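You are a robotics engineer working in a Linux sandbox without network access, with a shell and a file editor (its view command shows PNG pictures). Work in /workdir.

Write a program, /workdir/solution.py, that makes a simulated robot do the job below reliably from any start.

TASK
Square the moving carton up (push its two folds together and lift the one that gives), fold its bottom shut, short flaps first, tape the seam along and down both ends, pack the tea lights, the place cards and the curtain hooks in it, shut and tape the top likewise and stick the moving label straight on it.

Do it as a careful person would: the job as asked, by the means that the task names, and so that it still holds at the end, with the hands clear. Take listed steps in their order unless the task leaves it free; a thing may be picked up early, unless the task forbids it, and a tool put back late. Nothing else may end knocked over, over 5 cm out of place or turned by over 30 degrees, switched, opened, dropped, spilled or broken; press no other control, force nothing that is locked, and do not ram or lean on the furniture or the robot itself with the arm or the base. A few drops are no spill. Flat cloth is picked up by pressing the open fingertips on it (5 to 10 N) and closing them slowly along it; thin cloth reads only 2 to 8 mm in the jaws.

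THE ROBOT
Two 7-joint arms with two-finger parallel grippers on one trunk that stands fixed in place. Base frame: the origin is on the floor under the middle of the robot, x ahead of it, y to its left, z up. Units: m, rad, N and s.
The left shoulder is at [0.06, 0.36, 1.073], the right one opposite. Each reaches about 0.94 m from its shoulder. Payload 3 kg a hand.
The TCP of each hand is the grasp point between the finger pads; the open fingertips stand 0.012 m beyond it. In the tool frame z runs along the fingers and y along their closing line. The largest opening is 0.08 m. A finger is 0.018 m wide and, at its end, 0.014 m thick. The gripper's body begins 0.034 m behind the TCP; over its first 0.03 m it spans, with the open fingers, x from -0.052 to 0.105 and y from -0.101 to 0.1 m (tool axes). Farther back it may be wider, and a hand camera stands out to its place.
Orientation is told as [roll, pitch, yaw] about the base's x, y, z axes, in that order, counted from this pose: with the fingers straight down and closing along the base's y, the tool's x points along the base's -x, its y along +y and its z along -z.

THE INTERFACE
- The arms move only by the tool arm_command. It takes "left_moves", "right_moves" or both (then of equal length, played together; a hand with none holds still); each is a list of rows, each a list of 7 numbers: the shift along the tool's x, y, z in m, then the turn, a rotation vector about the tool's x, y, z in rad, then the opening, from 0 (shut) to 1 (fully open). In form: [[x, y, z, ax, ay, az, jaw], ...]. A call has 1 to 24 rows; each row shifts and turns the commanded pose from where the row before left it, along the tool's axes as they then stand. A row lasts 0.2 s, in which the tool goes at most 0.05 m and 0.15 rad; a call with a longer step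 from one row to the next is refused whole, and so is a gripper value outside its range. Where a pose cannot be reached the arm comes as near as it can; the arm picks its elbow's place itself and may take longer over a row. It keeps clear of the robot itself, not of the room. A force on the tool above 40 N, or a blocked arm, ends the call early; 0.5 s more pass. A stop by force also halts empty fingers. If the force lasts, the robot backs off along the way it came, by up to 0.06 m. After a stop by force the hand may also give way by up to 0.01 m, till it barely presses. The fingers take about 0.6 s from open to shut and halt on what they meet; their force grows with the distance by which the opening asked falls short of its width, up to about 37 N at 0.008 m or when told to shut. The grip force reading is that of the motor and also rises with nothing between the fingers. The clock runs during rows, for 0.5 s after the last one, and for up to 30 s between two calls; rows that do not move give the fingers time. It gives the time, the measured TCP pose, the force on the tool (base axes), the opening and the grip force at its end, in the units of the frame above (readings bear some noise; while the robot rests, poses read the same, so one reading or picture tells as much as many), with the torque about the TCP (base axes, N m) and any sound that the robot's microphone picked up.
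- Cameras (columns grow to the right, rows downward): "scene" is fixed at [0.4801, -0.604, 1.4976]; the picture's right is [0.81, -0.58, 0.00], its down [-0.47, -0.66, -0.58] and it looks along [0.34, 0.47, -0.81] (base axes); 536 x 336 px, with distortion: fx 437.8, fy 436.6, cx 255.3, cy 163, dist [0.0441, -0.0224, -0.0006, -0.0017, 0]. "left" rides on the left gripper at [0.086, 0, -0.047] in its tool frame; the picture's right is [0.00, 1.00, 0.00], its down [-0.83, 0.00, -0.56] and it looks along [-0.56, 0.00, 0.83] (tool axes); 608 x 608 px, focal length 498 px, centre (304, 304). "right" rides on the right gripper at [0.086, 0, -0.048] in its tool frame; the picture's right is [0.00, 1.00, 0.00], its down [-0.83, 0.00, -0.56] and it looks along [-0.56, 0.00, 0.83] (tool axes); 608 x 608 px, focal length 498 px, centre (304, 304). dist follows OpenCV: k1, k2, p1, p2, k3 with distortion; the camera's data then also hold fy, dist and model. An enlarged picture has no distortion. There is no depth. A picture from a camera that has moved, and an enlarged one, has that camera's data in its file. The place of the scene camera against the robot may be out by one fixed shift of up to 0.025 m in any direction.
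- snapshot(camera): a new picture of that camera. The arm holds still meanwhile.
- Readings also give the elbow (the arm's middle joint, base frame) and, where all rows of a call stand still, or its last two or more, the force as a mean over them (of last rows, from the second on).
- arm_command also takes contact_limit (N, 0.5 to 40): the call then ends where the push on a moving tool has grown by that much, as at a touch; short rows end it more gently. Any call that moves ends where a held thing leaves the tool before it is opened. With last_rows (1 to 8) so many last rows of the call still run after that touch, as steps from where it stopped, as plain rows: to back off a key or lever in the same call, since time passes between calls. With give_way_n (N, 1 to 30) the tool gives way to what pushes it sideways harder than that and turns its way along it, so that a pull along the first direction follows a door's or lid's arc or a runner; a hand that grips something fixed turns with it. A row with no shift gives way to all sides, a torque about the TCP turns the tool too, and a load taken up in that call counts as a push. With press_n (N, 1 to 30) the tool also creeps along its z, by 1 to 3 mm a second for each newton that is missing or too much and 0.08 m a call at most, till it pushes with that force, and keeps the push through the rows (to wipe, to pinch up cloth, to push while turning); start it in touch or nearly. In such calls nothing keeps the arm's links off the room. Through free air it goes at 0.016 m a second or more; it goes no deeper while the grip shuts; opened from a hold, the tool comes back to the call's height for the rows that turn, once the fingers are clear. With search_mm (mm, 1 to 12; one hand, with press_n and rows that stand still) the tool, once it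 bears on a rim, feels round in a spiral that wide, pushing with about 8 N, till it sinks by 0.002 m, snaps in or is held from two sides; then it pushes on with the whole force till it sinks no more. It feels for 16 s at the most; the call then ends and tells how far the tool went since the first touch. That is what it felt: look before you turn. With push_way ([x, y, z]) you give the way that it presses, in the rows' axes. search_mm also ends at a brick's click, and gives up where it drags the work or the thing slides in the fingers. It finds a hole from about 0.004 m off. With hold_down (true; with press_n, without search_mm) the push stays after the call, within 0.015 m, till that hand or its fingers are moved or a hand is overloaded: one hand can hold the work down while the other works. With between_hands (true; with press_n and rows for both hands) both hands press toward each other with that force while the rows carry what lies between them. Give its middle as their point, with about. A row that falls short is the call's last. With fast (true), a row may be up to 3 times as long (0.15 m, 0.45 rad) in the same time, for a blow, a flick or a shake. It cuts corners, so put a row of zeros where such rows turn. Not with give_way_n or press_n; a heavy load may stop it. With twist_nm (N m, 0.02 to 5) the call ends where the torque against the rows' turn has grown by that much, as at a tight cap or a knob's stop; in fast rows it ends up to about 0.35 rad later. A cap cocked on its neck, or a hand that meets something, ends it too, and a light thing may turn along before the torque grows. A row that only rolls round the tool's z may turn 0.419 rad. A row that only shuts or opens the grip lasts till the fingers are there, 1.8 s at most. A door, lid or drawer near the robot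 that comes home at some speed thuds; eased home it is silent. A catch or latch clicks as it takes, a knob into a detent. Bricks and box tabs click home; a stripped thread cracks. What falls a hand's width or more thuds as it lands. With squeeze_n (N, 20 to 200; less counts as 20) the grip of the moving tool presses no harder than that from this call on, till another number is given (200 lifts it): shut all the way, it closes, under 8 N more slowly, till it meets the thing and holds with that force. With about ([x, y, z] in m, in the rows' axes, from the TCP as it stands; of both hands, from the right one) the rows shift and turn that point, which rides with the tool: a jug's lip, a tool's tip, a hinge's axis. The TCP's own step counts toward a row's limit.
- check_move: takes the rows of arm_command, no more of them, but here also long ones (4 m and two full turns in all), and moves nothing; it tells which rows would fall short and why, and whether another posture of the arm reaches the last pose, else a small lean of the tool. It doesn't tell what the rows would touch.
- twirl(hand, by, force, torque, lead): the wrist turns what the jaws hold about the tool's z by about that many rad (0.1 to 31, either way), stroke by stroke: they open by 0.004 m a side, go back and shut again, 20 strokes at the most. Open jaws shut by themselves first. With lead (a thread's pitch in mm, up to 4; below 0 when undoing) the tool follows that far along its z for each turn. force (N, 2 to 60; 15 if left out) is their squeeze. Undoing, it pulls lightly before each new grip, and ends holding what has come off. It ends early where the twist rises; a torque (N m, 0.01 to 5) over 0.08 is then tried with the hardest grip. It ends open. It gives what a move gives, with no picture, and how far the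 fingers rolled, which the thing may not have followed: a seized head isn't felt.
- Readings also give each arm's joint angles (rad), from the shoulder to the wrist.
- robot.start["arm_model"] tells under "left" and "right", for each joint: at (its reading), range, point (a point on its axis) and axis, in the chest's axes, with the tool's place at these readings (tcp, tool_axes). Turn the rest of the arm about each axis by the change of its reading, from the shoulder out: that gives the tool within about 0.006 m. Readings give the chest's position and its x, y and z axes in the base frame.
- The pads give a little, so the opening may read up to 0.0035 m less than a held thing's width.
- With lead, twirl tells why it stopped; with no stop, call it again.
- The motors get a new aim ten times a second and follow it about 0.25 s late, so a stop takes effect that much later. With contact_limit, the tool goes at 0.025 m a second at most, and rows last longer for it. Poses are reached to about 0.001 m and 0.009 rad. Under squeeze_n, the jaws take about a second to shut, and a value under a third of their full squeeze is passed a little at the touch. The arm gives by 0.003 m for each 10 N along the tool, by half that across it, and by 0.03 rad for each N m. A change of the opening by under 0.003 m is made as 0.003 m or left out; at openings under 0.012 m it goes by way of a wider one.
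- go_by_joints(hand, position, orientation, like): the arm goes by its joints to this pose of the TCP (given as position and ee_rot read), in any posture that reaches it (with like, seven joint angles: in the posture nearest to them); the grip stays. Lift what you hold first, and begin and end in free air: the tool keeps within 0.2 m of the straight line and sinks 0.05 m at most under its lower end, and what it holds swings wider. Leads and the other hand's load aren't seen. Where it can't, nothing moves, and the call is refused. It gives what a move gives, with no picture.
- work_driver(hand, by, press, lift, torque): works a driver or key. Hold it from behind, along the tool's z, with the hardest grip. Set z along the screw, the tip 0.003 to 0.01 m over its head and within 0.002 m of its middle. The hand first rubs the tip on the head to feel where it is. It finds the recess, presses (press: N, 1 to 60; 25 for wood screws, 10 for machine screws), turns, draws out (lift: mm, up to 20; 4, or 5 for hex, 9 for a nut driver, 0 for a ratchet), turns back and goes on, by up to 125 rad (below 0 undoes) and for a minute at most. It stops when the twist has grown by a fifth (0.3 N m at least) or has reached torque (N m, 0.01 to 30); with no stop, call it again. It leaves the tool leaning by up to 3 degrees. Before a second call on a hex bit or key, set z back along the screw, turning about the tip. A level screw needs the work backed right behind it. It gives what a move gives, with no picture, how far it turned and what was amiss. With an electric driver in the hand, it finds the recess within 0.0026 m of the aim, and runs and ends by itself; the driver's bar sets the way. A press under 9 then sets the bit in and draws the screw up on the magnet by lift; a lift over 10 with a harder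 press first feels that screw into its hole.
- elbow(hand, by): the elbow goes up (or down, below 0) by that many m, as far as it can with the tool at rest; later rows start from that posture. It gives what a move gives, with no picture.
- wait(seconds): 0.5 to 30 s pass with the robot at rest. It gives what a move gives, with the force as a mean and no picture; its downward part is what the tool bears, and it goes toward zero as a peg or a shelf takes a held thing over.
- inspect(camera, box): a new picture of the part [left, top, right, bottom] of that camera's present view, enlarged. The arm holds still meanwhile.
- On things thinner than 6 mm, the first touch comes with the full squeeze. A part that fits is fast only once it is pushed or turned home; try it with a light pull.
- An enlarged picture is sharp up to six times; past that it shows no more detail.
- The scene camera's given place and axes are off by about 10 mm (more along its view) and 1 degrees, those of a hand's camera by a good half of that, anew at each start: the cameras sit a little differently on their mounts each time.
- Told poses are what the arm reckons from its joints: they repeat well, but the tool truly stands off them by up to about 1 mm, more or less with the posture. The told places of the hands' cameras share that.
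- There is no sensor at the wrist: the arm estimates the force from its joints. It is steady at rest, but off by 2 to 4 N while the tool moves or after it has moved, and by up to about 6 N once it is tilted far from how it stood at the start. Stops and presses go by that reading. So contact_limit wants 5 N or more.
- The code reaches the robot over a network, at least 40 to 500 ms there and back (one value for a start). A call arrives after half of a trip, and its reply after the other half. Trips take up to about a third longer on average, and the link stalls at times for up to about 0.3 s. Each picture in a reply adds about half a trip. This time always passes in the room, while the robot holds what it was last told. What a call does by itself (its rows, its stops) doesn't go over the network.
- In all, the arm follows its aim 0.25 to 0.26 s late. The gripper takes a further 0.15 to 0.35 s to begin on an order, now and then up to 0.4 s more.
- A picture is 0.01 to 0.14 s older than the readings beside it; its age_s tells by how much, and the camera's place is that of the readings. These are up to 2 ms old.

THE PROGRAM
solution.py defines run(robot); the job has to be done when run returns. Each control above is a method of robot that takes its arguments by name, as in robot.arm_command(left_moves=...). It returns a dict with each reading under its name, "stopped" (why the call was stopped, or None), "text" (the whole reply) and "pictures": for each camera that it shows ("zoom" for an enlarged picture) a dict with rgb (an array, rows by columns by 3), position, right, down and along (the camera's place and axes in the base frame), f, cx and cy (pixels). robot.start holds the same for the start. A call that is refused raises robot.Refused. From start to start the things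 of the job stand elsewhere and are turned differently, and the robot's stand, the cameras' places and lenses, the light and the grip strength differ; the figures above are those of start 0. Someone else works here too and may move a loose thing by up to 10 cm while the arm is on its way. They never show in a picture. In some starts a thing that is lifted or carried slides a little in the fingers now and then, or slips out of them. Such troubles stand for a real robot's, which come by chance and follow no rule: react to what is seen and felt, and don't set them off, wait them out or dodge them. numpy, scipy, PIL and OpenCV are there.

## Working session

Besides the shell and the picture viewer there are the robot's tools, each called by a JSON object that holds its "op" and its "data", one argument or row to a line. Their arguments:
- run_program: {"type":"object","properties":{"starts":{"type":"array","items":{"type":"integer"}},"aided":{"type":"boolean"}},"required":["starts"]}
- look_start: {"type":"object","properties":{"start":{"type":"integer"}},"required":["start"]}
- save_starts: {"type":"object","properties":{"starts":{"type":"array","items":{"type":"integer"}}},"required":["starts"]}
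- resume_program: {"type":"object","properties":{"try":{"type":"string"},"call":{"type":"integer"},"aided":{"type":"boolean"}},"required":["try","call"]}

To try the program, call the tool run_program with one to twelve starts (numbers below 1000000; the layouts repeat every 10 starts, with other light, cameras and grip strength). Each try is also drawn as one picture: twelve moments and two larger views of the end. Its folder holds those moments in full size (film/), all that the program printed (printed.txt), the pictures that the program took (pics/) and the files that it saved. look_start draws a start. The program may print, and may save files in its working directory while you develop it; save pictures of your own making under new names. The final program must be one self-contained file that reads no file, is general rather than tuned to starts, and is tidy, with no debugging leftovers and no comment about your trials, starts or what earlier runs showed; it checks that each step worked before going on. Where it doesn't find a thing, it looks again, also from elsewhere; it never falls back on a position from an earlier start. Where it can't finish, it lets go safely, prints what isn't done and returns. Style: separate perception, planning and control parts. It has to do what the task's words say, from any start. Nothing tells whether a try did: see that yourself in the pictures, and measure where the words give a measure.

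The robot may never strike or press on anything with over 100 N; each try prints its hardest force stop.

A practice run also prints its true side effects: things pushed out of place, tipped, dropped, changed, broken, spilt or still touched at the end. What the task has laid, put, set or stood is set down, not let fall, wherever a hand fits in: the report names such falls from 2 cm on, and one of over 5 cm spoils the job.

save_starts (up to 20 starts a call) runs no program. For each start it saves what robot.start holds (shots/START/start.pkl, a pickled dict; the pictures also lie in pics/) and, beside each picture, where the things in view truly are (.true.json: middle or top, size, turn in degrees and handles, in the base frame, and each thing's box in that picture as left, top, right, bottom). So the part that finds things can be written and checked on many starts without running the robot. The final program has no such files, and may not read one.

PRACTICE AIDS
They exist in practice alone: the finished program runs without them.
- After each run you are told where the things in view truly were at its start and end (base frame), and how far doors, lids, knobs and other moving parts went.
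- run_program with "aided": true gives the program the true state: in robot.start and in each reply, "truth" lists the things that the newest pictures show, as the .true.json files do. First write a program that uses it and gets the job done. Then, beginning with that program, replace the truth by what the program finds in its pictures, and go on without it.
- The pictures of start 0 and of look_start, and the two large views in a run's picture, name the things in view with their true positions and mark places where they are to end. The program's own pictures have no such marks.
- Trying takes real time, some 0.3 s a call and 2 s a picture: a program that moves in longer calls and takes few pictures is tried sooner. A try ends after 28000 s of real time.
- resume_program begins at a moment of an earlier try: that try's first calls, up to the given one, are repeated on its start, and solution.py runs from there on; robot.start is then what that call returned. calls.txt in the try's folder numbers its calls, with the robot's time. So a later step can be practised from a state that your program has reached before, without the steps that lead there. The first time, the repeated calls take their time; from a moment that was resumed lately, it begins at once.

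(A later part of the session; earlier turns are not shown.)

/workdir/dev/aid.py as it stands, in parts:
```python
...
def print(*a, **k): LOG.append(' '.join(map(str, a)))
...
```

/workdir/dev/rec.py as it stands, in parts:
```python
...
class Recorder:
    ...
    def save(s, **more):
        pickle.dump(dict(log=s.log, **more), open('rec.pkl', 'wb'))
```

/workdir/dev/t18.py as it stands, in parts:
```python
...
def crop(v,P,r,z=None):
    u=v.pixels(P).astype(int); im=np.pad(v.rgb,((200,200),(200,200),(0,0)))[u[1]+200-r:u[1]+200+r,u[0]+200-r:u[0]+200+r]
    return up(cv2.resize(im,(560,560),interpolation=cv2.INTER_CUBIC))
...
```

View /workdir/runs/101_start78/film.png

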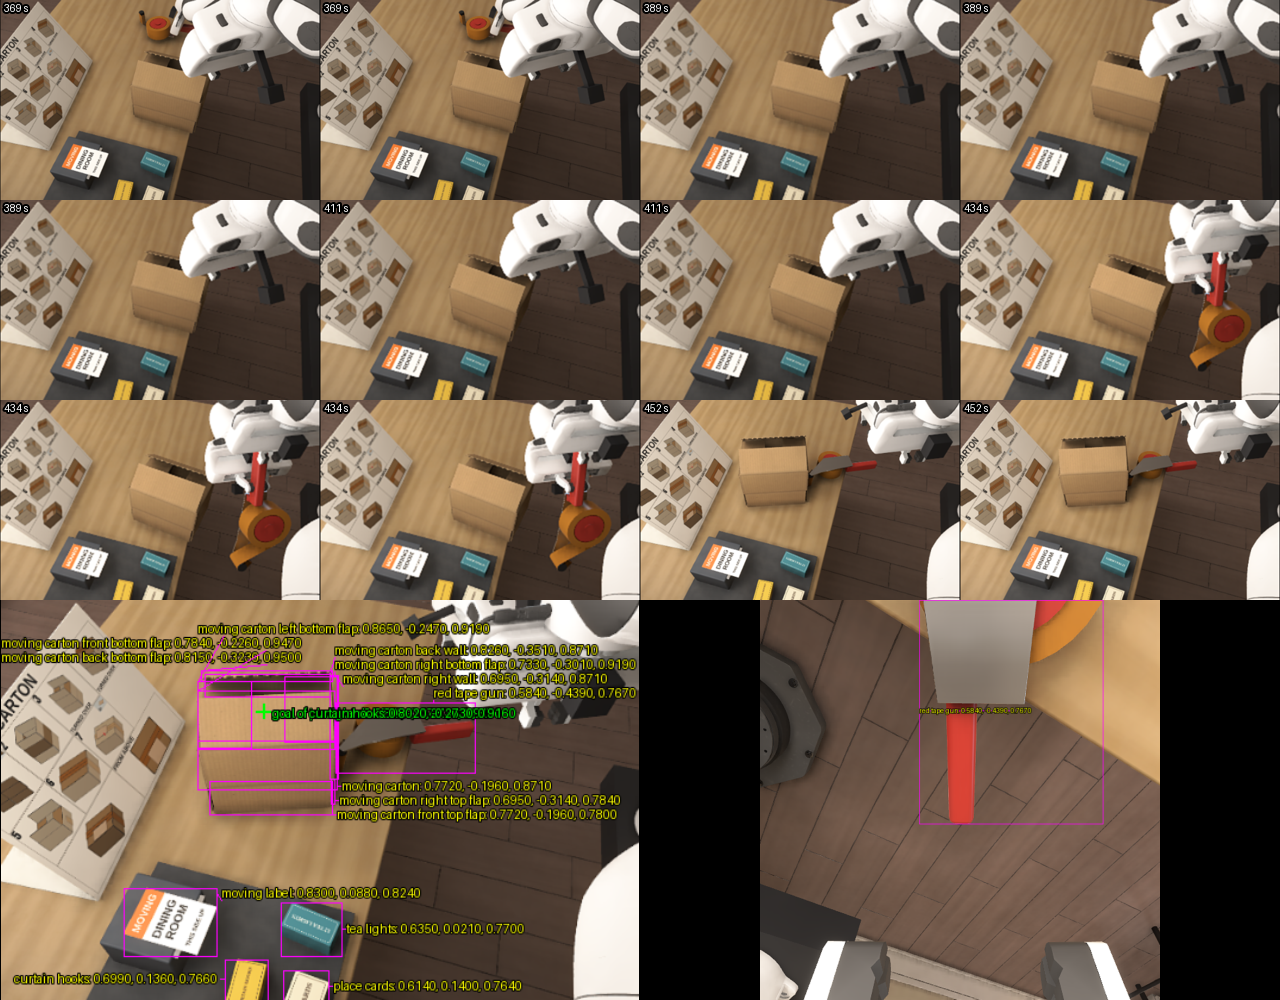

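```bash
cd /workdir && ls runs/101_start78/film runs/100_start78/film; cut -c1-200 runs/100_start78/log.txt; python3 -c "
from PIL import Image
import glob
f=sorted(glob.glob('runs/101_start78/film/*'))
print(f)
"
```

```text
runs/100_start78/film:
00_369s.png
01_369s.png
02_389s.png
03_389s.png
04_389s.png
05_413s.png
06_413s.png
07_436s.png
08_436s.png
09_436s.png
10_458s.png
11_458s.png

runs/101_start78/film:
00_369s.png
01_369s.png
02_389s.png
03_389s.png
04_389s.png
05_411s.png
06_411s.png
07_434s.png
08_434s.png
09_434s.png
10_452s.png
11_452s.png
== 8 tape the bottom (call 146, 371 s)
  tape gun p0 r0.12 s0.02 NOTSEEN err (87 -221 -33.7)
  tape gun p1,2,3 r0.40 s0.48 NOTSEEN err (44 -97 60.0)
  tape gun p1,2,3 r0.40 s0.59 moved (-142 50 -59.5) err (-98 -47 0.5)
  tape gun p4 r0.12 s0.50 moved (0 -1 0.5) err (-98 -48 1.0)
  tape gun p5 r0.12 s0.57 moved (0 0 -0.7) err (-98 -48 0.3)
   #164 take:1594  gap 0.0220 
   #172 take:1594  gap 0.0217 
   !! #175 the left hand fell short by 0.001 m and 45 degrees ['_require_arrival:1376', 'turn_gun_over:1800', 'fetch_gun:1787'] [-0.4  0.6  1.6  1.7 -0.6  1.5 -0.6] [-1.5  1.7  1.6  2.3 -0.1  1.2 -3.6
   #175 turn_gun_over:1800  r LIM7 q[-1.5 1.7 1.6 2.3 -0.1 1.2 -3.6] 
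Could not tape the bottom: the left hand fell short by 0.001 m and 45 degrees
   #176 recover:1524  r LIM7 q[-1.5 1.7 1.6 2.3 -0.1 1.2 -3.6] 
   #177 recover:1525  r LIM7 q[-1.5 1.7 1.6 2.3 -0.1 1.2 -3.6] 
   #179 recover:1529  r LIM7 q[-1.5 1.7 1.6 2.3 -0.1 1.2 -3.6] 
   #183 let_go:1598  thud
['runs/101_start78/film/00_369s.png', 'runs/101_start78/film/01_369s.png', 'runs/101_start78/film/02_389s.png', 'runs/101_start78/film/03_389s.png', 'runs/101_start78/film/04_389s.png', 'runs/101_start78/film/05_411s.png', 'runs/101_start78/film/06_411s.png', 'runs/101_start78/film/07_434s.png', 'runs/101_start78/film/08_434s.png', 'runs/101_start78/film/09_434s.png', 'runs/101_start78/film/10_452s.png', 'runs/101_start78/film/11_452s.png']
```

```bash
cd /workdir && python3 -c "
from PIL import Image
a=[Image.open(f) for f in ('runs/101_start78/film/07_434s.png','runs/100_start78/film/07_436s.png')]
print(a[0].size)
W=Image.new('RGB',(1600,1000))
for i,im in enumerate(a):
    w,h=im.size; W.paste(im.crop((w*0.55,0,w,h)).resize((int(w*0.45/h*1000),1000),Image.LANCZOS),(800*i,0))
W.resize((1280,800)).save('v/a.png')
"; cat dev/src/0b_models.py
```

```text
(640, 400)
# ---------------------------------------------------------------------------
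# What the things and the hands measure
# ---------------------------------------------------------------------------

TABLE = 0.74
BOARD_SIZE = (0.35, 0.26, 0.009)
BOARD_TOP = TABLE + BOARD_SIZE[2]
PACK_SIZES = {'tea lights': (0.082, 0.042, 0.042), 'place cards': (0.095, 0.052, 0.030),
              'curtain hooks': (0.075, 0.045, 0.034)}
PACK_COLOURS = {'tea lights': 'teal', 'place cards': 'white', 'curtain hooks': 'yellow'}
LABEL_SIZE = (0.114, 0.076)
LABEL_HEIGHT = 0.824

# The carton: between the middles of its walls, and from the middle of a wall to its hinges.
LENGTH, WIDTH, FLAP, PLY = 0.223, 0.164, 0.080, 0.0035
LONG_HINGE, SHORT_HINGE, FACE = 0.051, 0.047, 0.049
STANDING, CLOSED = LONG_HINGE + FLAP, LONG_HINGE + PLY / 2
FLAT_WIDTH = 0.383
FLAPS = NEAR, FAR, LEFT, RIGHT = range(4)

# The tape gun, from the middle of its roller; it lies on its side, the handle toward -y.
ROLLER_RADIUS, ROLL_RADIUS, ROLL_CENTRE = 0.012, 0.0545, (-0.0605, -0.106)
HANDLE = (-0.045, -0.023), (-0.295, -0.166), (-0.017, 0.017)
PLATE = (-0.076, -0.076), (-0.076, -0.182), (-0.019, -0.182), (-0.008, -0.048), (0.003, -0.003), (-0.007, 0.003)
GRIP_SPOT, GUN_HEIGHT = (-0.034, -0.188), TABLE + 0.029
HUB = shift(*ROLL_CENTRE)

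OPENING, TIP, FINGER = 0.08, 0.012, 0.009
SHOULDER = {hand: np.array([0.06, 0.36 * SIDE[hand], 1.073]) for hand in HANDS}
CAMERA = shift(0.086, 0, -0.047) @ ry(-34.26) @ rz(90)


def hand_boxes(pose, gap, fingers=True):
    parts = [((-0.024, 0.024), (-0.101, 0.101), (-0.105, -0.034)),
             ((-0.052, 0.0), (-0.018, 0.018), (-0.080, -0.042)),
             ((0.0, 0.112), (-0.018, 0.018), (-0.080, -0.047)),
             ((-0.047, 0.047), (-0.047, 0.047), (-0.300, -0.105))]
    for side in (1, -1) if fingers else ():
        parts.append(((-FINGER, FINGER), (side * gap / 2, side * (gap / 2 + 0.014)), (-0.008, TIP)))
        parts.append(((-0.011, 0.011), (side * gap / 2, side * (gap / 2 + 0.024)), (-0.034, -0.008)))
    return [box_from(pose, *part) for part in parts]


def gun_boxes(pose):
    """Boxes that cover the handle, the roll and the head."""
    hub = pose @ HUB
    roll = [box_from(hub @ rz(turn), (-0.052, 0.052), (-0.0215, 0.0215), (-0.029, 0.024))
            for turn in (0, 45, 90, 135)]
    return [box_from(pose, *HANDLE), box_from(pose, (-0.05, 0.012), (-0.06, 0.012), (-0.029, 0.026)),
            Box(hub, (0.028, 0.028, 0.058)), *roll]


def feeder_box(label):
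    return box_from(label, (-0.034, 0.086), (-0.060, 0.060), (BOARD_TOP - LABEL_HEIGHT, 0))


def label_box(label):
    return Box(label, (*LABEL_SIZE, 0.0004))


@dataclass(frozen=True)
class Carton:
    """The opened carton: x runs along its seam and z toward the flaps called upper."""

    pose: np.ndarray
    corner: float = 90.0
    upper: tuple = (0.0, 0.0, 0.0, 0.0)
    lower: tuple = (0.0, 0.0, 0.0, 0.0)

    @property
    def face(self):
        """The middle of the plane in which the upper flaps are hinged."""
        return self.pose @ shift(z=FACE)

    @property
    def loose_flaps(self):
        """The upper flaps that are neither pressed flat nor caught under a long one."""
        free = FLAPS if max(self.upper[LEFT:]) < 25 else (LEFT, RIGHT)
        return [flap for flap in free if self.upper[flap] < 89]

    @property
    def top(self):
        """The middle of the outside of the shut upper flaps."""
        return self.pose @ shift(z=CLOSED)

    def folded(self, angles):
        return replace(self, upper=tuple(angles.get(flap, old) for flap, old in enumerate(self.upper)))

    def wall(self, flap):
        """A wall's middle, with x along it and y inward, and its length."""
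        if flap in (NEAR, FAR):
            side = 1 if flap == FAR else -1
            return self.pose @ shift(side * LENGTH / 2) @ rz(self.corner + 90 - 90 * side), WIDTH
        side = 1 if flap == LEFT else -1
        middle = side * WIDTH / 2 * np.array([cos(self.corner), sin(self.corner)])
        return self.pose @ shift(*middle) @ rz(90 + 90 * side), LENGTH

    def flap_box(self, flap, end=1):
        wall, length = self.wall(flap)
        hinge = SHORT_HINGE if flap in (NEAR, FAR) else LONG_HINGE
        angle = (self.upper if end > 0 else self.lower)[flap]
        half = length / 2 - (0.0055 if flap in (NEAR, FAR) else 0.0015)
        return box_from(wall @ shift(z=end * hinge) @ rx(-end * angle),
                        (-half, half), (-PLY / 2, PLY / 2), (0, end * FLAP))

    def boxes(self):
        walls = []
        for flap in FLAPS:
            wall, length = self.wall(flap)
            height = 2 * (SHORT_HINGE if flap in (NEAR, FAR) else LONG_HINGE)
            walls.append(Box(wall, (length + (-PLY if flap in (NEAR, FAR) else PLY), PLY, height)))
        return walls + [self.flap_box(flap, end) for end in (1, -1) for flap in FLAPS]


@dataclass
class Scene:
    """What lies on the table besides the carton."""

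    table_edge: float
    board: Box
    label: np.ndarray
    gun: np.ndarray
    packs: dict

    def obstacles(self, without=None):
        packs = [box for name, box in self.packs.items() if name != without]
        gun = [] if without == 'gun' else gun_boxes(self.gun)
        return [self.board, feeder_box(self.label), label_box(self.label), *gun, *packs]
```

View /workdir/v/a.png

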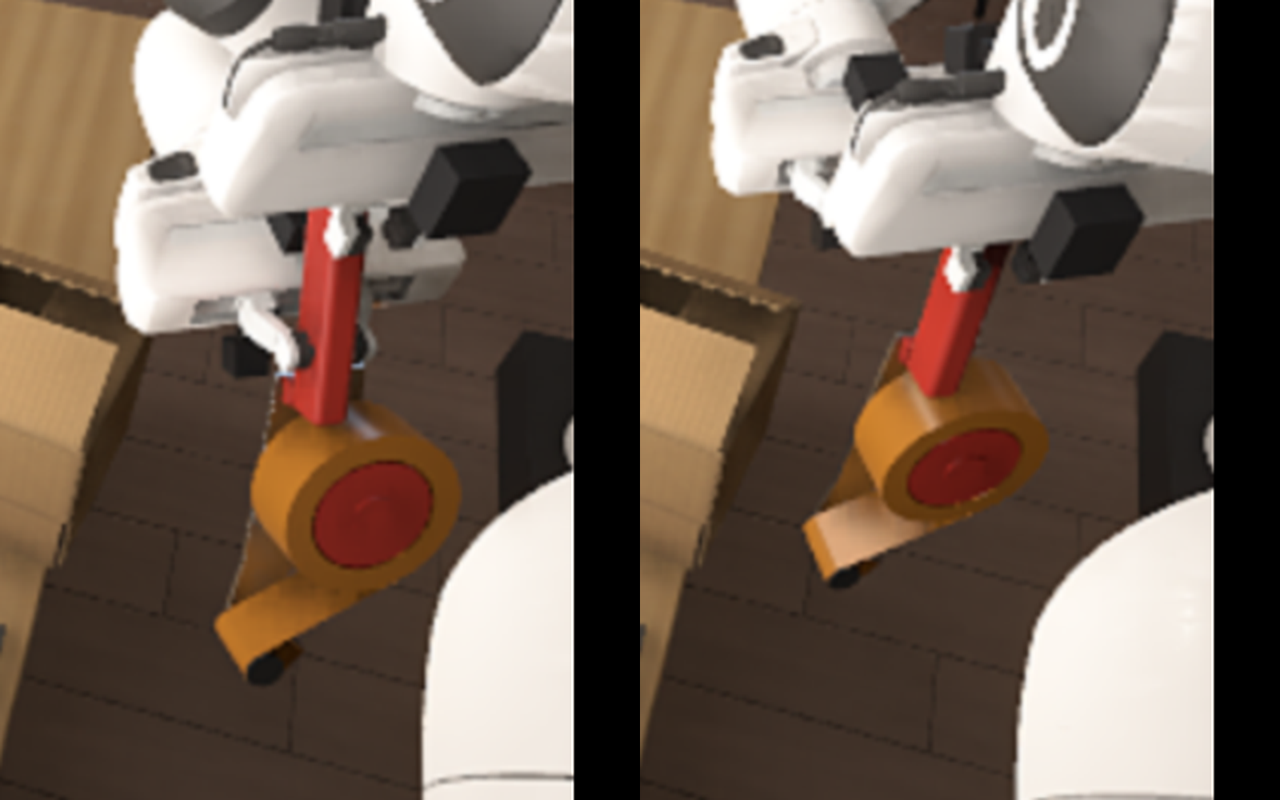

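```bash
cd /workdir && cat dev/src/1b_finders.py
```

```text
# ---------------------------------------------------------------------------
# Perception: how the cameras sit on the hands
# ---------------------------------------------------------------------------

MOUNT_SPREAD = np.tile([0.005, 0.005, 0.007, 0.5, 0.5, 0.5], 2)


def remount(views, values):
    """Give the views the mounts that six values for each hand's camera stand for."""
    mounts = {hand: nudge(values[6 * index:][:6]) for index, hand in enumerate(HANDS)}
    for view in views:
        view.remount(mounts[view.hand])
    return mounts


def matched_rays(views):
    """For each pair of views, the rays of the features that both show."""
    sift, features, pairs = cv2.SIFT_create(2500, contrastThreshold=0.015), [], []
    for view in views:
        points, traits = sift.detectAndCompute(cv2.cvtColor(view.rgb, cv2.COLOR_RGB2GRAY), None)
        if len(points) > 2:
            features.append((view, view.rays([point.pt for point in points]), traits))
    for (first, first_rays, first_traits), (second, second_rays, second_traits) in itertools.combinations(features, 2):
        matches = cv2.BFMatcher().knnMatch(first_traits, second_traits, k=2)
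        index = np.array([(a.queryIdx, a.trainIdx) for a, b in matches if a.distance < 0.75 * b.distance])
        if len(index):
            pairs.append((first, second, first_rays[index[:, 0]], second_rays[index[:, 1]]))
    return pairs


def mounts_by_features(views):
    """How far each camera sits off its told place: its rays must meet those of the other views."""
    def misses(scaled, pairs):
        remount(views, scaled * MOUNT_SPREAD)
        for first, second, first_rays, second_rays in pairs:
            rays = first_rays @ first.pose[:3, :3].T, second_rays @ second.pose[:3, :3].T
            normals = np.cross(second.eye - first.eye, rays)
            yield first.f * np.sum(normals[0] * rays[1], axis=1) / np.hypot(*norm(normals, axis=2))

    def residuals(scaled, pairs):
        return np.concatenate([miss / np.sqrt(max(len(miss) / 20, 1)) for miss in misses(scaled, pairs)] + [scaled])

    matches, scaled = matched_rays(views), np.zeros(12)
    for gate in (20, 6, 2.5, 2):
        pairs = [(first, second, first_rays[abs(miss) < gate], second_rays[abs(miss) < gate])
                 for (first, second, first_rays, second_rays), miss in zip(matches, misses(scaled, matches))]
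        scaled = least_squares(residuals, scaled, args=(pairs,), loss='soft_l1', f_scale=gate / 4).x
    return scaled * MOUNT_SPREAD


def mounts_by_edges(views, rough, poses, others):
    """The mounts with which all pictures of the things at these poses agree best."""
    def model(values):
        remount(views, values)
        shapes = [SHAPES[name].at(slid(poses[name], change)) for name, change in zip(poses, values[12:].reshape(-1, 3))]
        return Shape(np.vstack([shape.edges for shape in shapes]), [box for shape in shapes for box in shape.solids])

    spread = [*MOUNT_SPREAD, *(0.01, 0.01, 3) * len(poses)]
    return refine(views, model, spread, others, (8, 6, 4, 3, 2, 2), np.append(rough, np.zeros(3 * len(poses))))[:12]


# ---------------------------------------------------------------------------
# Perception: finding the things
# ---------------------------------------------------------------------------

class NotSeen(Trouble):
    """The pictures do not show a thing."""


def grid(xs, ys, z):
    return np.array([(x, y, z) for x in xs for y in ys])


def outline(*corners):
    return np.vstack([line(*ends) for ends in itertools.pairwise(corners)])


def block_shape(size, colour):
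    spots = grid(np.linspace(-0.42, 0.42, 4), (-0.36, 0.36), 0.5) * size
    return Shape.of([Box(np.eye(4), size)], colour=colour, spots=spots)


def gun_shapes():
    """The tape gun from the side of its roll, and from the side of its steel plate."""
    handle = box_from(np.eye(4), *(np.add(ends, (0.001, -0.001)) for ends in HANDLE))
    rim, core = (ring(HUB @ shift(z=0.024), radius) for radius in (ROLL_RADIUS, 0.038))
    red = np.vstack([grid([GRIP_SPOT[0]], (-0.19, -0.22, -0.25, -0.285), 0.017),
                     apply(HUB, grid((-0.024, 0.02), (-0.02, 0.02), 0.024))])
    roll_side = Shape.of([handle], rim, core, ring(HUB @ shift(z=0.029), 0.014), ring(shift(z=0.025), ROLLER_RADIUS),
                         colour='red', spots=red)
    plate = outline(*[(x, y, -0.029) for x, y in PLATE + PLATE[:1]])
    beside_plate = np.vstack([rim, core]) * (1, 1, -1)
    return roll_side, Shape.of([handle], plate, beside_plate[beside_plate[:, 0, 0] < PLATE[0][0] - 0.004],
                               rim[rim[:, 0, 0] > ROLL_CENTRE[0] + 0.025], colour='red', spots=red[:6] * (1, 1, -1))


def flat_shape():
    """The flat carton's upper layer, a short and a long wall with two flaps each; the slits count most."""
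    lines = []
    for body, reach, fold, flap, slit, low in ((0.047, 0.128, 0.1913, 0.1875, 0.0329, 0.0065),
                                               (0.051, 0.132, -0.1913, -0.1875, 0.0277, 0.0112)):
        lines += [line((-body, fold, low), (body, fold, low)), line((-reach, flap, 0.002), (-reach, slit, 0.002))]
        for side in (1, -1):
            corners = np.array([(body, flap, low), (reach, flap, low), (reach, slit, 0.012), (body, slit, 0.012)])
            corners[:, 0] *= side
            lines += [outline(*corners)] + 3 * [line(*corners[2:])]
    return Shape.of([], *lines)


SHAPES = {'board': block_shape(BOARD_SIZE, 'dark'), 'label': block_shape((*LABEL_SIZE, 0.0004), 'white'),
          'flat carton': flat_shape(), 'tape': Shape.of([], *(line((-0.1, y, 0), (0.1, y, 0)) for y in (-0.024, 0.024))),
          **dict(zip(('tape gun', 'plate side'), gun_shapes())),
          **{name: block_shape(size, PACK_COLOURS[name]) for name, size in PACK_SIZES.items()}}


def candidates(views, shape, pose, reach, turn, count, others=()):
    """The likeliest poses of a shape that has slid over the table from a pose, but not into other things."""
    placed, size = shape.at(pose), norm(np.ptp(shape.edges[:, 0], axis=0)) / 2
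    blur = 3 if size < 0.1 else 6 if reach > 0.05 else 4
    step = 0.0015 * blur * min(1, 1500 * max(norm(view.eye - place(pose)) / view.f for view in views))
    changes = slides(pose, reach, step, turn, np.degrees(1.3 * step / size))
    for box in others:
        changes = changes[box.distance((changes @ pose)[:, :3, 3]) > 0.01]
    if shape.colour:
        counts = cover(views, placed, changes)
        changes = changes[np.argsort(-counts)[:min(8000 // len(views), np.sum(counts >= 0.6 * counts.max()))]]
    scores, poses = search(views, placed, changes, blur), changes @ pose
    ends = poses[:, :3, 3] + size * np.array([1, -1])[:, None, None] * poses[:, :3, 0]
    for _ in range(count):
        best = np.argmax(scores)
        yield poses[best]
        scores[norm(ends - ends[:, best, None], axis=-1).max(axis=0) < 3 * step] = -np.inf


def fit(views, shape, pose, others):
    """The pose next to a rough one; a fine search tells close parallel edges apart."""
    def refined(start, reaches):
        return slid(start, refine(views, lambda values: shape.at(slid(start, values)), (0.01, 0.01, 5), others, reaches))

    pose = refined(pose, (8, 6, 4))
    changes = slides(pose, 0.005, 0.001, 0, 1)
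    return refined(changes[np.argmax(search(views, shape.at(pose), changes, 1, 300))] @ pose, (2, 2))


def require(views, name, shape, others, least):
    """Make sure that the pictures bear out a shape's edges and its colour."""
    share = support(views, shape, others)
    if shape.colour:
        hits = [view.coloured(shape.spots, shape.colour)[view.sees(shape.spots, others)] for view in views]
        share *= min(1, 2 * sum(map(np.sum, hits)) / max(sum(map(len, hits)), 3))
    if share < least:
        raise NotSeen(f'the {name} cannot be seen')


def find(views, name, guess, reach, turn, others=(), shape=None, least=0.5):
    """The pose of a thing that lies within some distance and angle of a guess."""
    shape = shape or SHAPES[name]
    fits = [fit(views, shape, rough, others) for rough in candidates(views, shape, guess, reach, turn, 4, others)]
    best = max(fits, key=lambda pose: merit(views, shape.at(pose), others, 1))
    require(views, name, shape.at(best), others, least)
    return best


def find_table_edge(views, board):
    xs = board[0, 3] + span(-0.3, -0.18, 0.002)
    edge = Shape.of([], line((0, -0.5, TABLE), (0, 0.35, TABLE)))
    return xs[np.argmax(search(views, edge, np.array([shift(x) for x in xs]), 3))]


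def find_all(views):
    """The cameras' mounts, the scene and the flat carton."""
    rough = mounts_by_features(views)
    remount(views, rough)
    board = find(views, 'board', shift(0.8, 0.15, BOARD_TOP - BOARD_SIZE[2] / 2), 0.2, 25)
    label = find(views, 'label', board @ shift(0.08, 0, LABEL_HEIGHT - board[2, 3]), 0.1, 25)
    others = [feeder_box(label)]
    poses = {'board': board, 'label': label,
             'tape gun': find(views, 'tape gun', shift(0.9, -0.5, GUN_HEIGHT) @ rz(-90), 0.22, 55),
             'flat carton': find(views, 'flat carton', shift(0.75, -0.2, TABLE), 0.16, 22)}
    for name, size in PACK_SIZES.items():
        poses[name] = find(views, name, board @ shift(-0.06, 0, (BOARD_SIZE[2] + size[2]) / 2), 0.17, 90, others)
    mounts = remount(views, mounts_by_edges(views, rough, poses, others))
    poses = {name: fit(views, SHAPES[name], pose, others) for name, pose in poses.items()}
    scene = Scene(find_table_edge(views, board), Box(poses['board'], BOARD_SIZE), poses['label'], poses['tape gun'],
                  {name: Box(poses[name], size) for name, size in PACK_SIZES.items()})
    return mounts, scene, poses['flat carton']


def find_pack(views, name, guess, reach, turn, others):
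    return Box(find(views, name, guess.pose, reach, turn, others, block_shape(guess.size, PACK_COLOURS[name])), guess.size)


def require_footing(pack, board):
    """Make sure that a pack was found at the height of what lies under it."""
    level = BOARD_TOP if board.distance([*pack.pose[:2, 3], BOARD_TOP]) < 0.001 else TABLE
    if abs(pack.pose[2, 3] - pack.size[2] / 2 - level) > 0.001:
        raise NotSeen('a pack does not lie where it seems to')
    return pack


def find_stray_pack(views, name, around, board, others):
    """A pack anywhere around a place, on the board or on the table, on its back or on its side."""
    length, width, height = PACK_SIZES[name]
    found = []
    for size, level in itertools.product(((length, width, height), (length, height, width)), (BOARD_TOP, TABLE)):
        shape = block_shape(size, PACK_COLOURS[name])
        with suppress(NotSeen):
            pose = find(views, name, shift(*around[:2], level + size[2] / 2), 0.25, 90, others, shape)
            found.append((support(views, shape.at(pose), others), require_footing(Box(pose, size), board)))
    if not found:
        raise NotSeen(f'the {name} cannot be seen')
    return max(found, key=lambda entry: entry[0])[1]


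def find_gripped_pack(views, name, guess):
    """A pack between the fingers, in whose shade its colour tells little."""
    return find(views, name, guess.pose, 0.045, 3, shape=block_shape(guess.size, None), least=0)


def find_gun(views, guess, reach, turn, others=()):
    """The gun with the same side up as in a guess, and how well the pictures bear it out."""
    side, least = ('plate side', 0.42) if upside_down(guess) else ('tape gun', 0.58)
    shape = SHAPES[side].at(inv(HUB))
    hub = find(views, 'tape gun', guess @ HUB, reach, turn, others, shape, least)
    return hub @ inv(HUB), support(views, shape.at(hub), others)


def find_stray_gun(views, others):
    """The gun anywhere on the right half of the table, turned any way and with either side up."""
    found = []
    for lie in (np.eye(4), rx(4) @ ry(180)):
        with suppress(NotSeen):
            found.append(find_gun(views, shift(0.76, -0.48, GUN_HEIGHT) @ lie @ inv(HUB), 0.4, 180, others))
    if not found:
        raise NotSeen('the tape gun cannot be seen')
    return max(found, key=lambda entry: entry[1])[0]


def find_held_gun(views, guess):
    """The pose of the gun in the hand, which may have slid or swung between the jaws."""
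    def slipped(values):
        return guess @ shift(*GRIP_SPOT) @ frame(values[:3]) @ rx(values[3]) @ inv(shift(*GRIP_SPOT))

    shape = replace(SHAPES['plate side'], colour=None)
    trials = np.array(list(itertools.product([0], span(-0.03, 0.03, 0.004), span(-0.028, 0.012, 0.004), span(-20, 20, 1.5))))
    scores = search(views, shape.at(guess), np.array([slipped(values) for values in trials]) @ inv(guess), 3)
    values = refine(views, lambda values: shape.at(slipped(values)), (0.001, 0.02, 0.008, 10), (), (6, 4, 3, 2, 2),
                    trials[np.argmax(scores)])
    require(views, 'tape gun', shape.at(slipped(values)), (), 0.4)
    return slipped(values * (0, 1, 1, 1))


def fit_carton(views, carton, reaches):
    def changed_by(values):
        return Carton(slid(carton.pose, values), carton.corner + values[3], tuple(carton.upper + values[4:]), carton.lower)

    spread = [0.01, 0.01, 5, 3] + [6 if flap in carton.loose_flaps else 0.01 for flap in FLAPS]
    return changed_by(refine(views, lambda values: Shape.of(changed_by(values).boxes()), spread, (), reaches))


def find_carton(views, guess):
    """The carton near a guess; two views also tell a flap that stands quite otherwise."""
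    def worth(trial):
        return merit(views, Shape.of(trial.boxes()), (), 2)

    shape = Shape.of(replace(guess, pose=np.eye(4)).boxes())
    poses = [guess.pose, *candidates(views, shape, guess.pose, 0.025, 10, 2), *candidates(views, shape, guess.pose, 0.12, 30, 2)]
    carton = max((fit_carton(views, replace(guess, pose=pose), (8, 6, 4)) for pose in poses), key=worth)
    if len(views) > 1:
        carton = max([carton] + [fit_carton(views, replace(carton, corner=carton.corner + change), (6, 4, 3))
                                 for change in (-5, 5)], key=worth)
        for flap in FLAPS[::-1]:
            if flap in carton.loose_flaps:
                other = max((carton.folded({flap: angle}) for angle in span(-40, 84, 4)), key=worth)
                carton = other if worth(other) > worth(carton) + 5 else carton
    carton = fit_carton(views, carton, (4, 3, 2, 2))
    distance, angle = apart(carton.pose, guess.pose)
    require(views, 'carton', Shape.of(carton.boxes()), (), 0.25 if distance < 0.015 and angle < 5 else 0.36)
    return carton
```

```bash
cd /workdir && cat dev/src/1a_views.py; cat dev/src/0a_geometry.py | head -30
```

```text
# ---------------------------------------------------------------------------
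# Perception: laying the edges of a model onto pictures
# ---------------------------------------------------------------------------

# Each colour as the logarithms of red and of blue against green, and the level of green.
PALETTE = {'teal': (-0.40, 0.03, 135), 'white': (0.04, -0.11, 215), 'yellow': (0.16, -0.85, 200),
           'dark': (0.04, -0.04, 80), 'brown': (0.24, -0.36, 135), 'red': (0.90, -0.15, 80), 'orange': (0.45, -0.70, 125)}


@lru_cache(maxsize=None)
def box_edges(size, step=0.004):
    """Points along the edges of a box, each with a second point a little farther along."""
    half, pairs = np.array(size) / 2, []
    for axis in range(3):
        count = min(int(size[axis] / step), 60)
        along = np.outer((np.arange(count) + 0.5) / max(count, 1) * 2 - 1, np.eye(3)[axis])
        for signs in itertools.product((-1, 1), repeat=2):
            points = (np.insert(signs, axis, 0) + along) * half
            pairs.append(np.stack([points, points + 0.001 * np.eye(3)[axis]], axis=1))
    return np.vstack(pairs)


def ring(pose, radius):
    """The same for a circle round the z axis of a pose."""
    angles = np.linspace(0, 360, int(1600 * radius), endpoint=False)[:, None] + (0, 1)
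    return apply(pose, np.stack([radius * cos(angles), radius * sin(angles), 0 * angles], axis=-1))


def line(first, last):
    """The same for a straight line."""
    points = np.linspace(first, last, max(2, round(norm(np.subtract(last, first)) / 0.004 + 0.1)))
    return np.stack([points, points + 0.001 * unit(points[-1] - points[0])], axis=1)


@dataclass
class Shape:
    """The edges that a thing shows, the boxes that may hide them, and points that have its colour."""

    edges: np.ndarray
    solids: list
    colour: str = None
    spots: np.ndarray = None

    @classmethod
    def of(cls, boxes, *lines, **paint):
        return cls(np.vstack([apply(box.pose, box_edges(box.size)) for box in boxes] + list(lines)), boxes, **paint)

    def at(self, pose):
        return Shape(apply(pose, self.edges), [Box(pose @ box.pose, box.size) for box in self.solids],
                     self.colour, self.colour and apply(pose, self.spots))


class View:
    """A picture of a hand's camera, with the place that it was taken from."""

    DIRECTIONS = 12

    def __init__(self, picture, hand, hands, mount, scale=1.0):
        self.hand = hand
        self.rgb = cv2.resize(np.ascontiguousarray(picture['rgb'], np.uint8), None, fx=scale, fy=scale,
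                              interpolation=cv2.INTER_AREA)
        self.f, self.centre = scale * picture['f'], scale * np.array([picture['cx'], picture['cy']]) - 0.5
        axes = np.column_stack([picture[name] for name in ('right', 'down', 'along')])
        self.told = frame(picture['position'], Rotation.from_matrix(axes).as_matrix())
        self.remount(mount)
        self.robot = [Box(box.pose, tuple(np.add(box.size, 0.006))) for state in hands.values()
                      for box in hand_boxes(*state) if box.distance(place(self.told)) > 0.02]
        self.tones = cv2.GaussianBlur(np.log(self.rgb.astype(np.float32) + 20), (0, 0), 0.7)
        self._edge_maps = {}

    def remount(self, mount):
        self.pose = self.told @ mount
        self.inverse = inv(self.pose)
        self.eye = place(self.pose)

    def pixels(self, points):
        local = apply(self.inverse, points)
        return self.centre + self.f * local[..., :2] / np.maximum(local[..., 2:], 1e-3)

    def rays(self, pixels):
        """The directions of pixels, in the camera's axes."""
        return unit(np.insert((np.reshape(pixels, (-1, 2)) - self.centre) / self.f, 2, 1, axis=1))

    def clear_of(self, points, solids):
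        """Which points have none of the solids before them."""
        clear = np.ones(len(points), bool)
        for box in solids:
            inverse, half = inv(box.pose), np.array(box.size)[:, None] / 2 - 0.00015
            start = apply(inverse, points[clear]).T
            way = apply(inverse, self.eye)[:, None] - start + 1e-12
            first, second = (-half - start) / way, (half - start) / way
            enter, leave = np.minimum(first, second).max(axis=0), np.maximum(first, second).min(axis=0)
            clear[clear] = np.maximum(enter, 0) >= np.minimum(leave, 1)
        return clear

    @cached_property
    def free(self):
        """The pixels that show no hand and are not at the picture's rim."""
        mask = np.zeros(self.rgb.shape[:2], np.uint8)
        mask[4:-4, 4:-4] = 1
        for box in self.robot:
            points = apply(box.pose, box_edges(box.size)[:, 0])
            points = points[apply(self.inverse, points)[:, 2] > 0.02]
            if len(points):
                cv2.fillConvexPoly(mask, cv2.convexHull(self.pixels(points).astype(np.int32)), 0)
        return mask > 0

    def lookup(self, pixels):
        """The rows and columns of pixels; those outside the picture go to its rim."""
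        columns, rows = np.moveaxis(np.clip(np.rint(pixels), 0, np.array(self.rgb.shape[1::-1]) - 1).astype(int), -1, 0)
        return rows, columns

    def sees(self, points, solids=()):
        """Which points lie in the picture with no solid and no hand before them."""
        seen = self.free[self.lookup(self.pixels(points))]
        seen[seen] = self.clear_of(points[seen], solids)
        return seen

    @cached_property
    def colours(self):
        """For each pixel the number of the nearest colour of the palette."""
        red, green, blue = np.moveaxis(np.log(cv2.GaussianBlur(self.rgb, (0, 0), 1.5).astype(np.float32) + 5), -1, 0)
        return np.argmin([(red - green - r) ** 2 + (blue - green - b) ** 2 + 0.2 * (green - float(np.log(level))) ** 2
                          for r, b, level in PALETTE.values()], axis=0).astype(np.uint8)

    def coloured(self, points, colour):
        where = self.lookup(self.pixels(points))
        return (self.colours[where] == list(PALETTE).index(colour)) & self.free[where]

    def sample(self, image, pixels):
        pixels = np.asarray(pixels, np.float32)
        grid = pixels.reshape(len(pixels), -1, 2)
        values = cv2.remap(image, grid, None, cv2.INTER_LINEAR, borderMode=cv2.BORDER_REPLICATE)
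        return values.reshape(*pixels.shape[:-1], -1)

    def edge_maps(self, blur):
        """For each direction, how much more plainly than by chance the pixels lie near an edge across it.

        To save memory, the maps hold hundredths in bytes, and the more blurred ones every second pixel.
        """
        if blur not in self._edge_maps:
            tones, every, maps = cv2.GaussianBlur(self.tones, (0, 0), 0.8), 1 if blur < 3 else 2, []
            gx, gy = (cv2.Sobel(tones, -1, *order) / 8 for order in ((1, 0), (0, 1)))
            xx, xy, yy = (np.einsum('ijk,ijk->ij', a, b) for a, b in ((gx, gx), (gx, gy), (gy, gy)))
            for angle in np.arange(self.DIRECTIONS) * 180 / self.DIRECTIONS:
                c, s = float(cos(angle)), float(sin(angle))
                across = np.maximum(c * c * xx + 2 * c * s * xy + s * s * yy, 0)
                strength = np.maximum(np.sqrt(across) - 1.5 * np.sqrt(np.maximum(xx + yy - across, 0)) - 0.006, 0)
                plain = self.free * strength / (strength + 0.03)
                excess = (cv2.GaussianBlur(plain, (0, 0), blur) - cv2.blur(plain, (12 * blur + 1,) * 2)) * blur ** 0.5
                maps.append(np.rint(np.clip(100 * excess * self.free, -127, 127)[::every, ::every]).astype(np.int8))
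            self._edge_maps[blur] = np.stack(maps), every
        return self._edge_maps[blur]

    def agreement(self, edges, blur):
        """How well each edge point lies on an edge of the picture."""
        (maps, every), pixels = self.edge_maps(blur), self.pixels(edges)
        along = pixels[..., 1, :] - pixels[..., 0, :]
        direction = np.rint(np.arctan2(-along[..., 0], along[..., 1]) * self.DIRECTIONS / np.pi).astype(int)
        rows, columns = self.lookup(pixels[..., 0, :] + (every - 1) / 2)
        return maps[direction % self.DIRECTIONS, rows // every, columns // every] / 100

    def nearest_edges(self, edges, reach):
        """For each edge point a pixel on the picture's edge within reach, the way across it and its plainness."""
        pixels, ahead = self.pixels(edges).swapaxes(0, 1)
        along = unit(ahead - pixels + 1e-9)
        across, offsets = along[:, ::-1] * (1, -1), np.arange(-reach - 2, reach + 2.1, 0.5)
        tones = sum(self.sample(self.tones, (pixels + step * along)[:, None] + offsets[:, None] * across[:, None])
                    for step in (-2, -1, 0, 1, 2)) / 5
        slope = norm(tones[:, 2:] - tones[:, :-2], axis=-1)
        before, middle, after = slope[:, :-2], slope[:, 1:-1], slope[:, 2:]
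        plainness = np.maximum(middle - 0.012, 0)
        plainness = (middle >= before) * (middle > after) * plainness / (plainness + 0.03)
        best = np.arange(len(edges)), np.argmax(plainness * np.exp(-(offsets[2:-2] / reach) ** 2), axis=1)
        fraction = (after - before)[best] / np.maximum((2 * middle - before - after)[best], 1e-6) / 4
        found = offsets[2:-2][best[1]] + np.clip(fraction, -0.25, 0.25)
        return pixels + found[:, None] * across, across, plainness[best]


def shown(view, shape, others):
    return view.sees(shape.edges[:, 0], [*shape.solids, *others])


def changed(points, changes):
    """Points after each of some changes of pose, in portions."""
    for part in np.array_split(changes, len(changes) * points.size // 100000 + 1):
        moved = points.reshape(-1, 3) @ part[:, :3, :3].swapaxes(1, 2) + part[:, None, :3, 3]
        yield moved.reshape(len(part), *points.shape)


def cover(views, shape, changes):
    """How many of a shape's spots show its colour after each change of its pose."""
    return np.concatenate([sum(view.coloured(spots, shape.colour).sum(axis=1) for view in views)
                           for spots in changed(shape.spots, changes)])


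def search(views, shape, changes, blur, count=120):
    """How well a shape's edges agree with the pictures after each change of its pose."""
    scores, edges = np.zeros(len(changes)), shape.edges[::len(shape.edges) // count + 1]
    for view in views:
        outer = edges[view.clear_of(edges[:, 0], shape.solids)]
        scores += np.concatenate([view.agreement(moved, blur).sum(axis=1) for moved in changed(outer, changes)])
    return scores


def slides(pose, reach, step, turn, turn_step):
    """Changes that slide a pose over the table and turn it about the vertical."""
    spots = [spot for spot in itertools.product(span(-reach, reach, step), repeat=2) if np.hypot(*spot) < reach + step]
    turns = np.array([frame(place(pose)) @ rz(angle) @ frame(-place(pose)) for angle in span(-turn, turn, turn_step)])
    changes = np.repeat(turns[None], len(spots), axis=0)
    changes[:, :, :2, 3] += np.array(spots)[:, None]
    return changes.reshape(-1, 4, 4)


def slid(pose, values):
    """A pose shifted over the table and turned about the vertical."""
    return frame(place(pose) + (*values[:2], 0), rz(values[2])[:3, :3] @ pose[:3, :3])


def merit(views, shape, others, blur):
    """How well a shape agrees with the pictures; an edge that does not show counts against it."""
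    return sum((view.agreement(shape.edges[shown(view, shape, others)], blur) - 0.1).sum() for view in views)


def support(views, shape, others):
    """The share of a shape's edges in view that the pictures bear out."""
    hits = []
    for view in views:
        edges = shape.edges[shown(view, shape, others)]
        if len(edges):
            found, _, plainness = view.nearest_edges(edges, 2)
            hits.extend(plainness * (norm(found - view.pixels(edges[:, 0]), axis=1) < 1.5))
    return np.sum(hits) / (len(hits) + 20)


def refine(views, model, spread, others, reaches=(5, 3, 2, 2), start=None):
    """The values for which a model's edges lie best on those of the pictures.

    The model makes a shape from the values; the spread tells how far from 0 each is likely to be.
    """
    spread = np.array(spread, float)
    values = np.zeros(len(spread)) if start is None else start
    for reach in reaches:
        shape, pairs = model(values), []
        for view in views:
            seen = shown(view, shape, others)
            if seen.any():
                pairs.append((view, seen, *view.nearest_edges(shape.edges[seen], reach)))

        def misses(values):
            points = model(values).edges[:, 0]
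            return np.concatenate([[]] + [((view.pixels(points[seen]) - found) * across).sum(axis=1)
                                          for view, seen, found, across, _ in pairs])

        miss, plainness = misses(values), np.concatenate([[]] + [pair[-1] for pair in pairs])
        slopes = np.column_stack([(misses(values + step) - miss) * 100 for step in np.diag(spread) / 100])
        step = np.zeros(len(values))
        for _ in range(8):
            weights = 0.1 * plainness / (1 + ((miss + slopes @ step) / (0.35 * reach)) ** 2)
            step = -np.linalg.solve(slopes.T * weights @ slopes + np.eye(len(step)),
                                    slopes.T * weights @ miss + values / spread)
        values = values + step * spread
    return values


"""Erect a moving carton, tape its bottom, pack it, tape its top and label it.

Parts: geometry, perception (what is where), planning (hand poses for each
step), control (arm motion) and the job, which looks, acts and checks in turn.
Lengths are in m and angles in degrees; poses are 4 x 4 matrices in the base frame.
"""
import itertools
from contextlib import suppress
from dataclasses import dataclass, replace
from functools import cached_property, lru_cache, partial

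import cv2
import numpy as np
from numpy.linalg import inv, norm
from scipy.optimize import least_squares
from scipy.spatial.transform import Rotation


class Trouble(Exception):
    """A step did not go as planned."""


# ---------------------------------------------------------------------------
# Geometry
# ---------------------------------------------------------------------------

X, Y, Z = np.eye(3)
HANDS = ('left', 'right')
SIDE = {'left': 1, 'right': -1}
```

```bash
cd /workdir && cat dev/t48.py; cat dev/ik.py | head -60; sed -n 30,143p dev/src/0a_geometry.py | grep -A6 'def pointing\|def upside\|def heading'
```

```text
exec(open('dev/scn.py').read())
for n in sys.argv[1:]:
  for d in sorted(glob.glob('runs/%s*'%n)):
    R=Run(d[5:])
    for q in Q(R,'held'):
        g=q['guess']; f=lambda G: 'None' if G is None else '%s %.1f'%(np.round(place(inv(g)@G)*1000,1)[1:],np.degrees(turn_between(g,G))[0])
        t=time.time()
        try: G=find_held_gun([R.view(q['views'][0])],g)
        except NotSeen: G=None
        print(d[5:],'new',f(G),'old',f(q['found']),'true',f(q['result']),'%.1fs'%(time.time()-t))
import math
exec(open('/workdir/dev/t10.py').read().split("_best=")[0]); exec(open('/workdir/dev/kin.py').read())
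_s=pickle.load(open('/workdir/shots/0/start.pkl','rb')); K={h:Kin(_s['arm_model'][h],np.array([0,0,1.073])) for h in HANDS}
def nat(h,M):
    S=[q for q in K[h].all(M[:3,3],M[:3,:3],n=24) if K[h].fk(q)[2][3][2]>1.05 and q[1]>-1.2 and abs(q[0])<1.6]
    if not S: return 'none'
    mar=lambda q:np.minimum(q-K[h].lo,K[h].hi-q).min()
    q=max(S,key=mar); return '%s lim %.2f elbow %s n=%d'%(np.round(q,1),mar(q),np.round(K[h].fk(q)[2][3],2),len(S))
def heading(pose):
    return np.degrees(np.arctan2(pose[1, 0], pose[0, 0]))


def upside_down(pose):
    return pose[2, 2] < 0


def turn_between(first, second):
    """The rotation vector (rad, in the first pose's axes) that leads to the second."""
    return Rotation.from_matrix(first[:3, :3].T @ second[:3, :3]).as_rotvec()
--
def pointing(along, camera_side):
    """Tool axes with the fingers along one direction and the camera toward the other."""
    z = unit(along)
    x = unit(camera_side - z * np.dot(camera_side, z))
    return frame(axes=np.column_stack([x, np.cross(z, x), z]))
```

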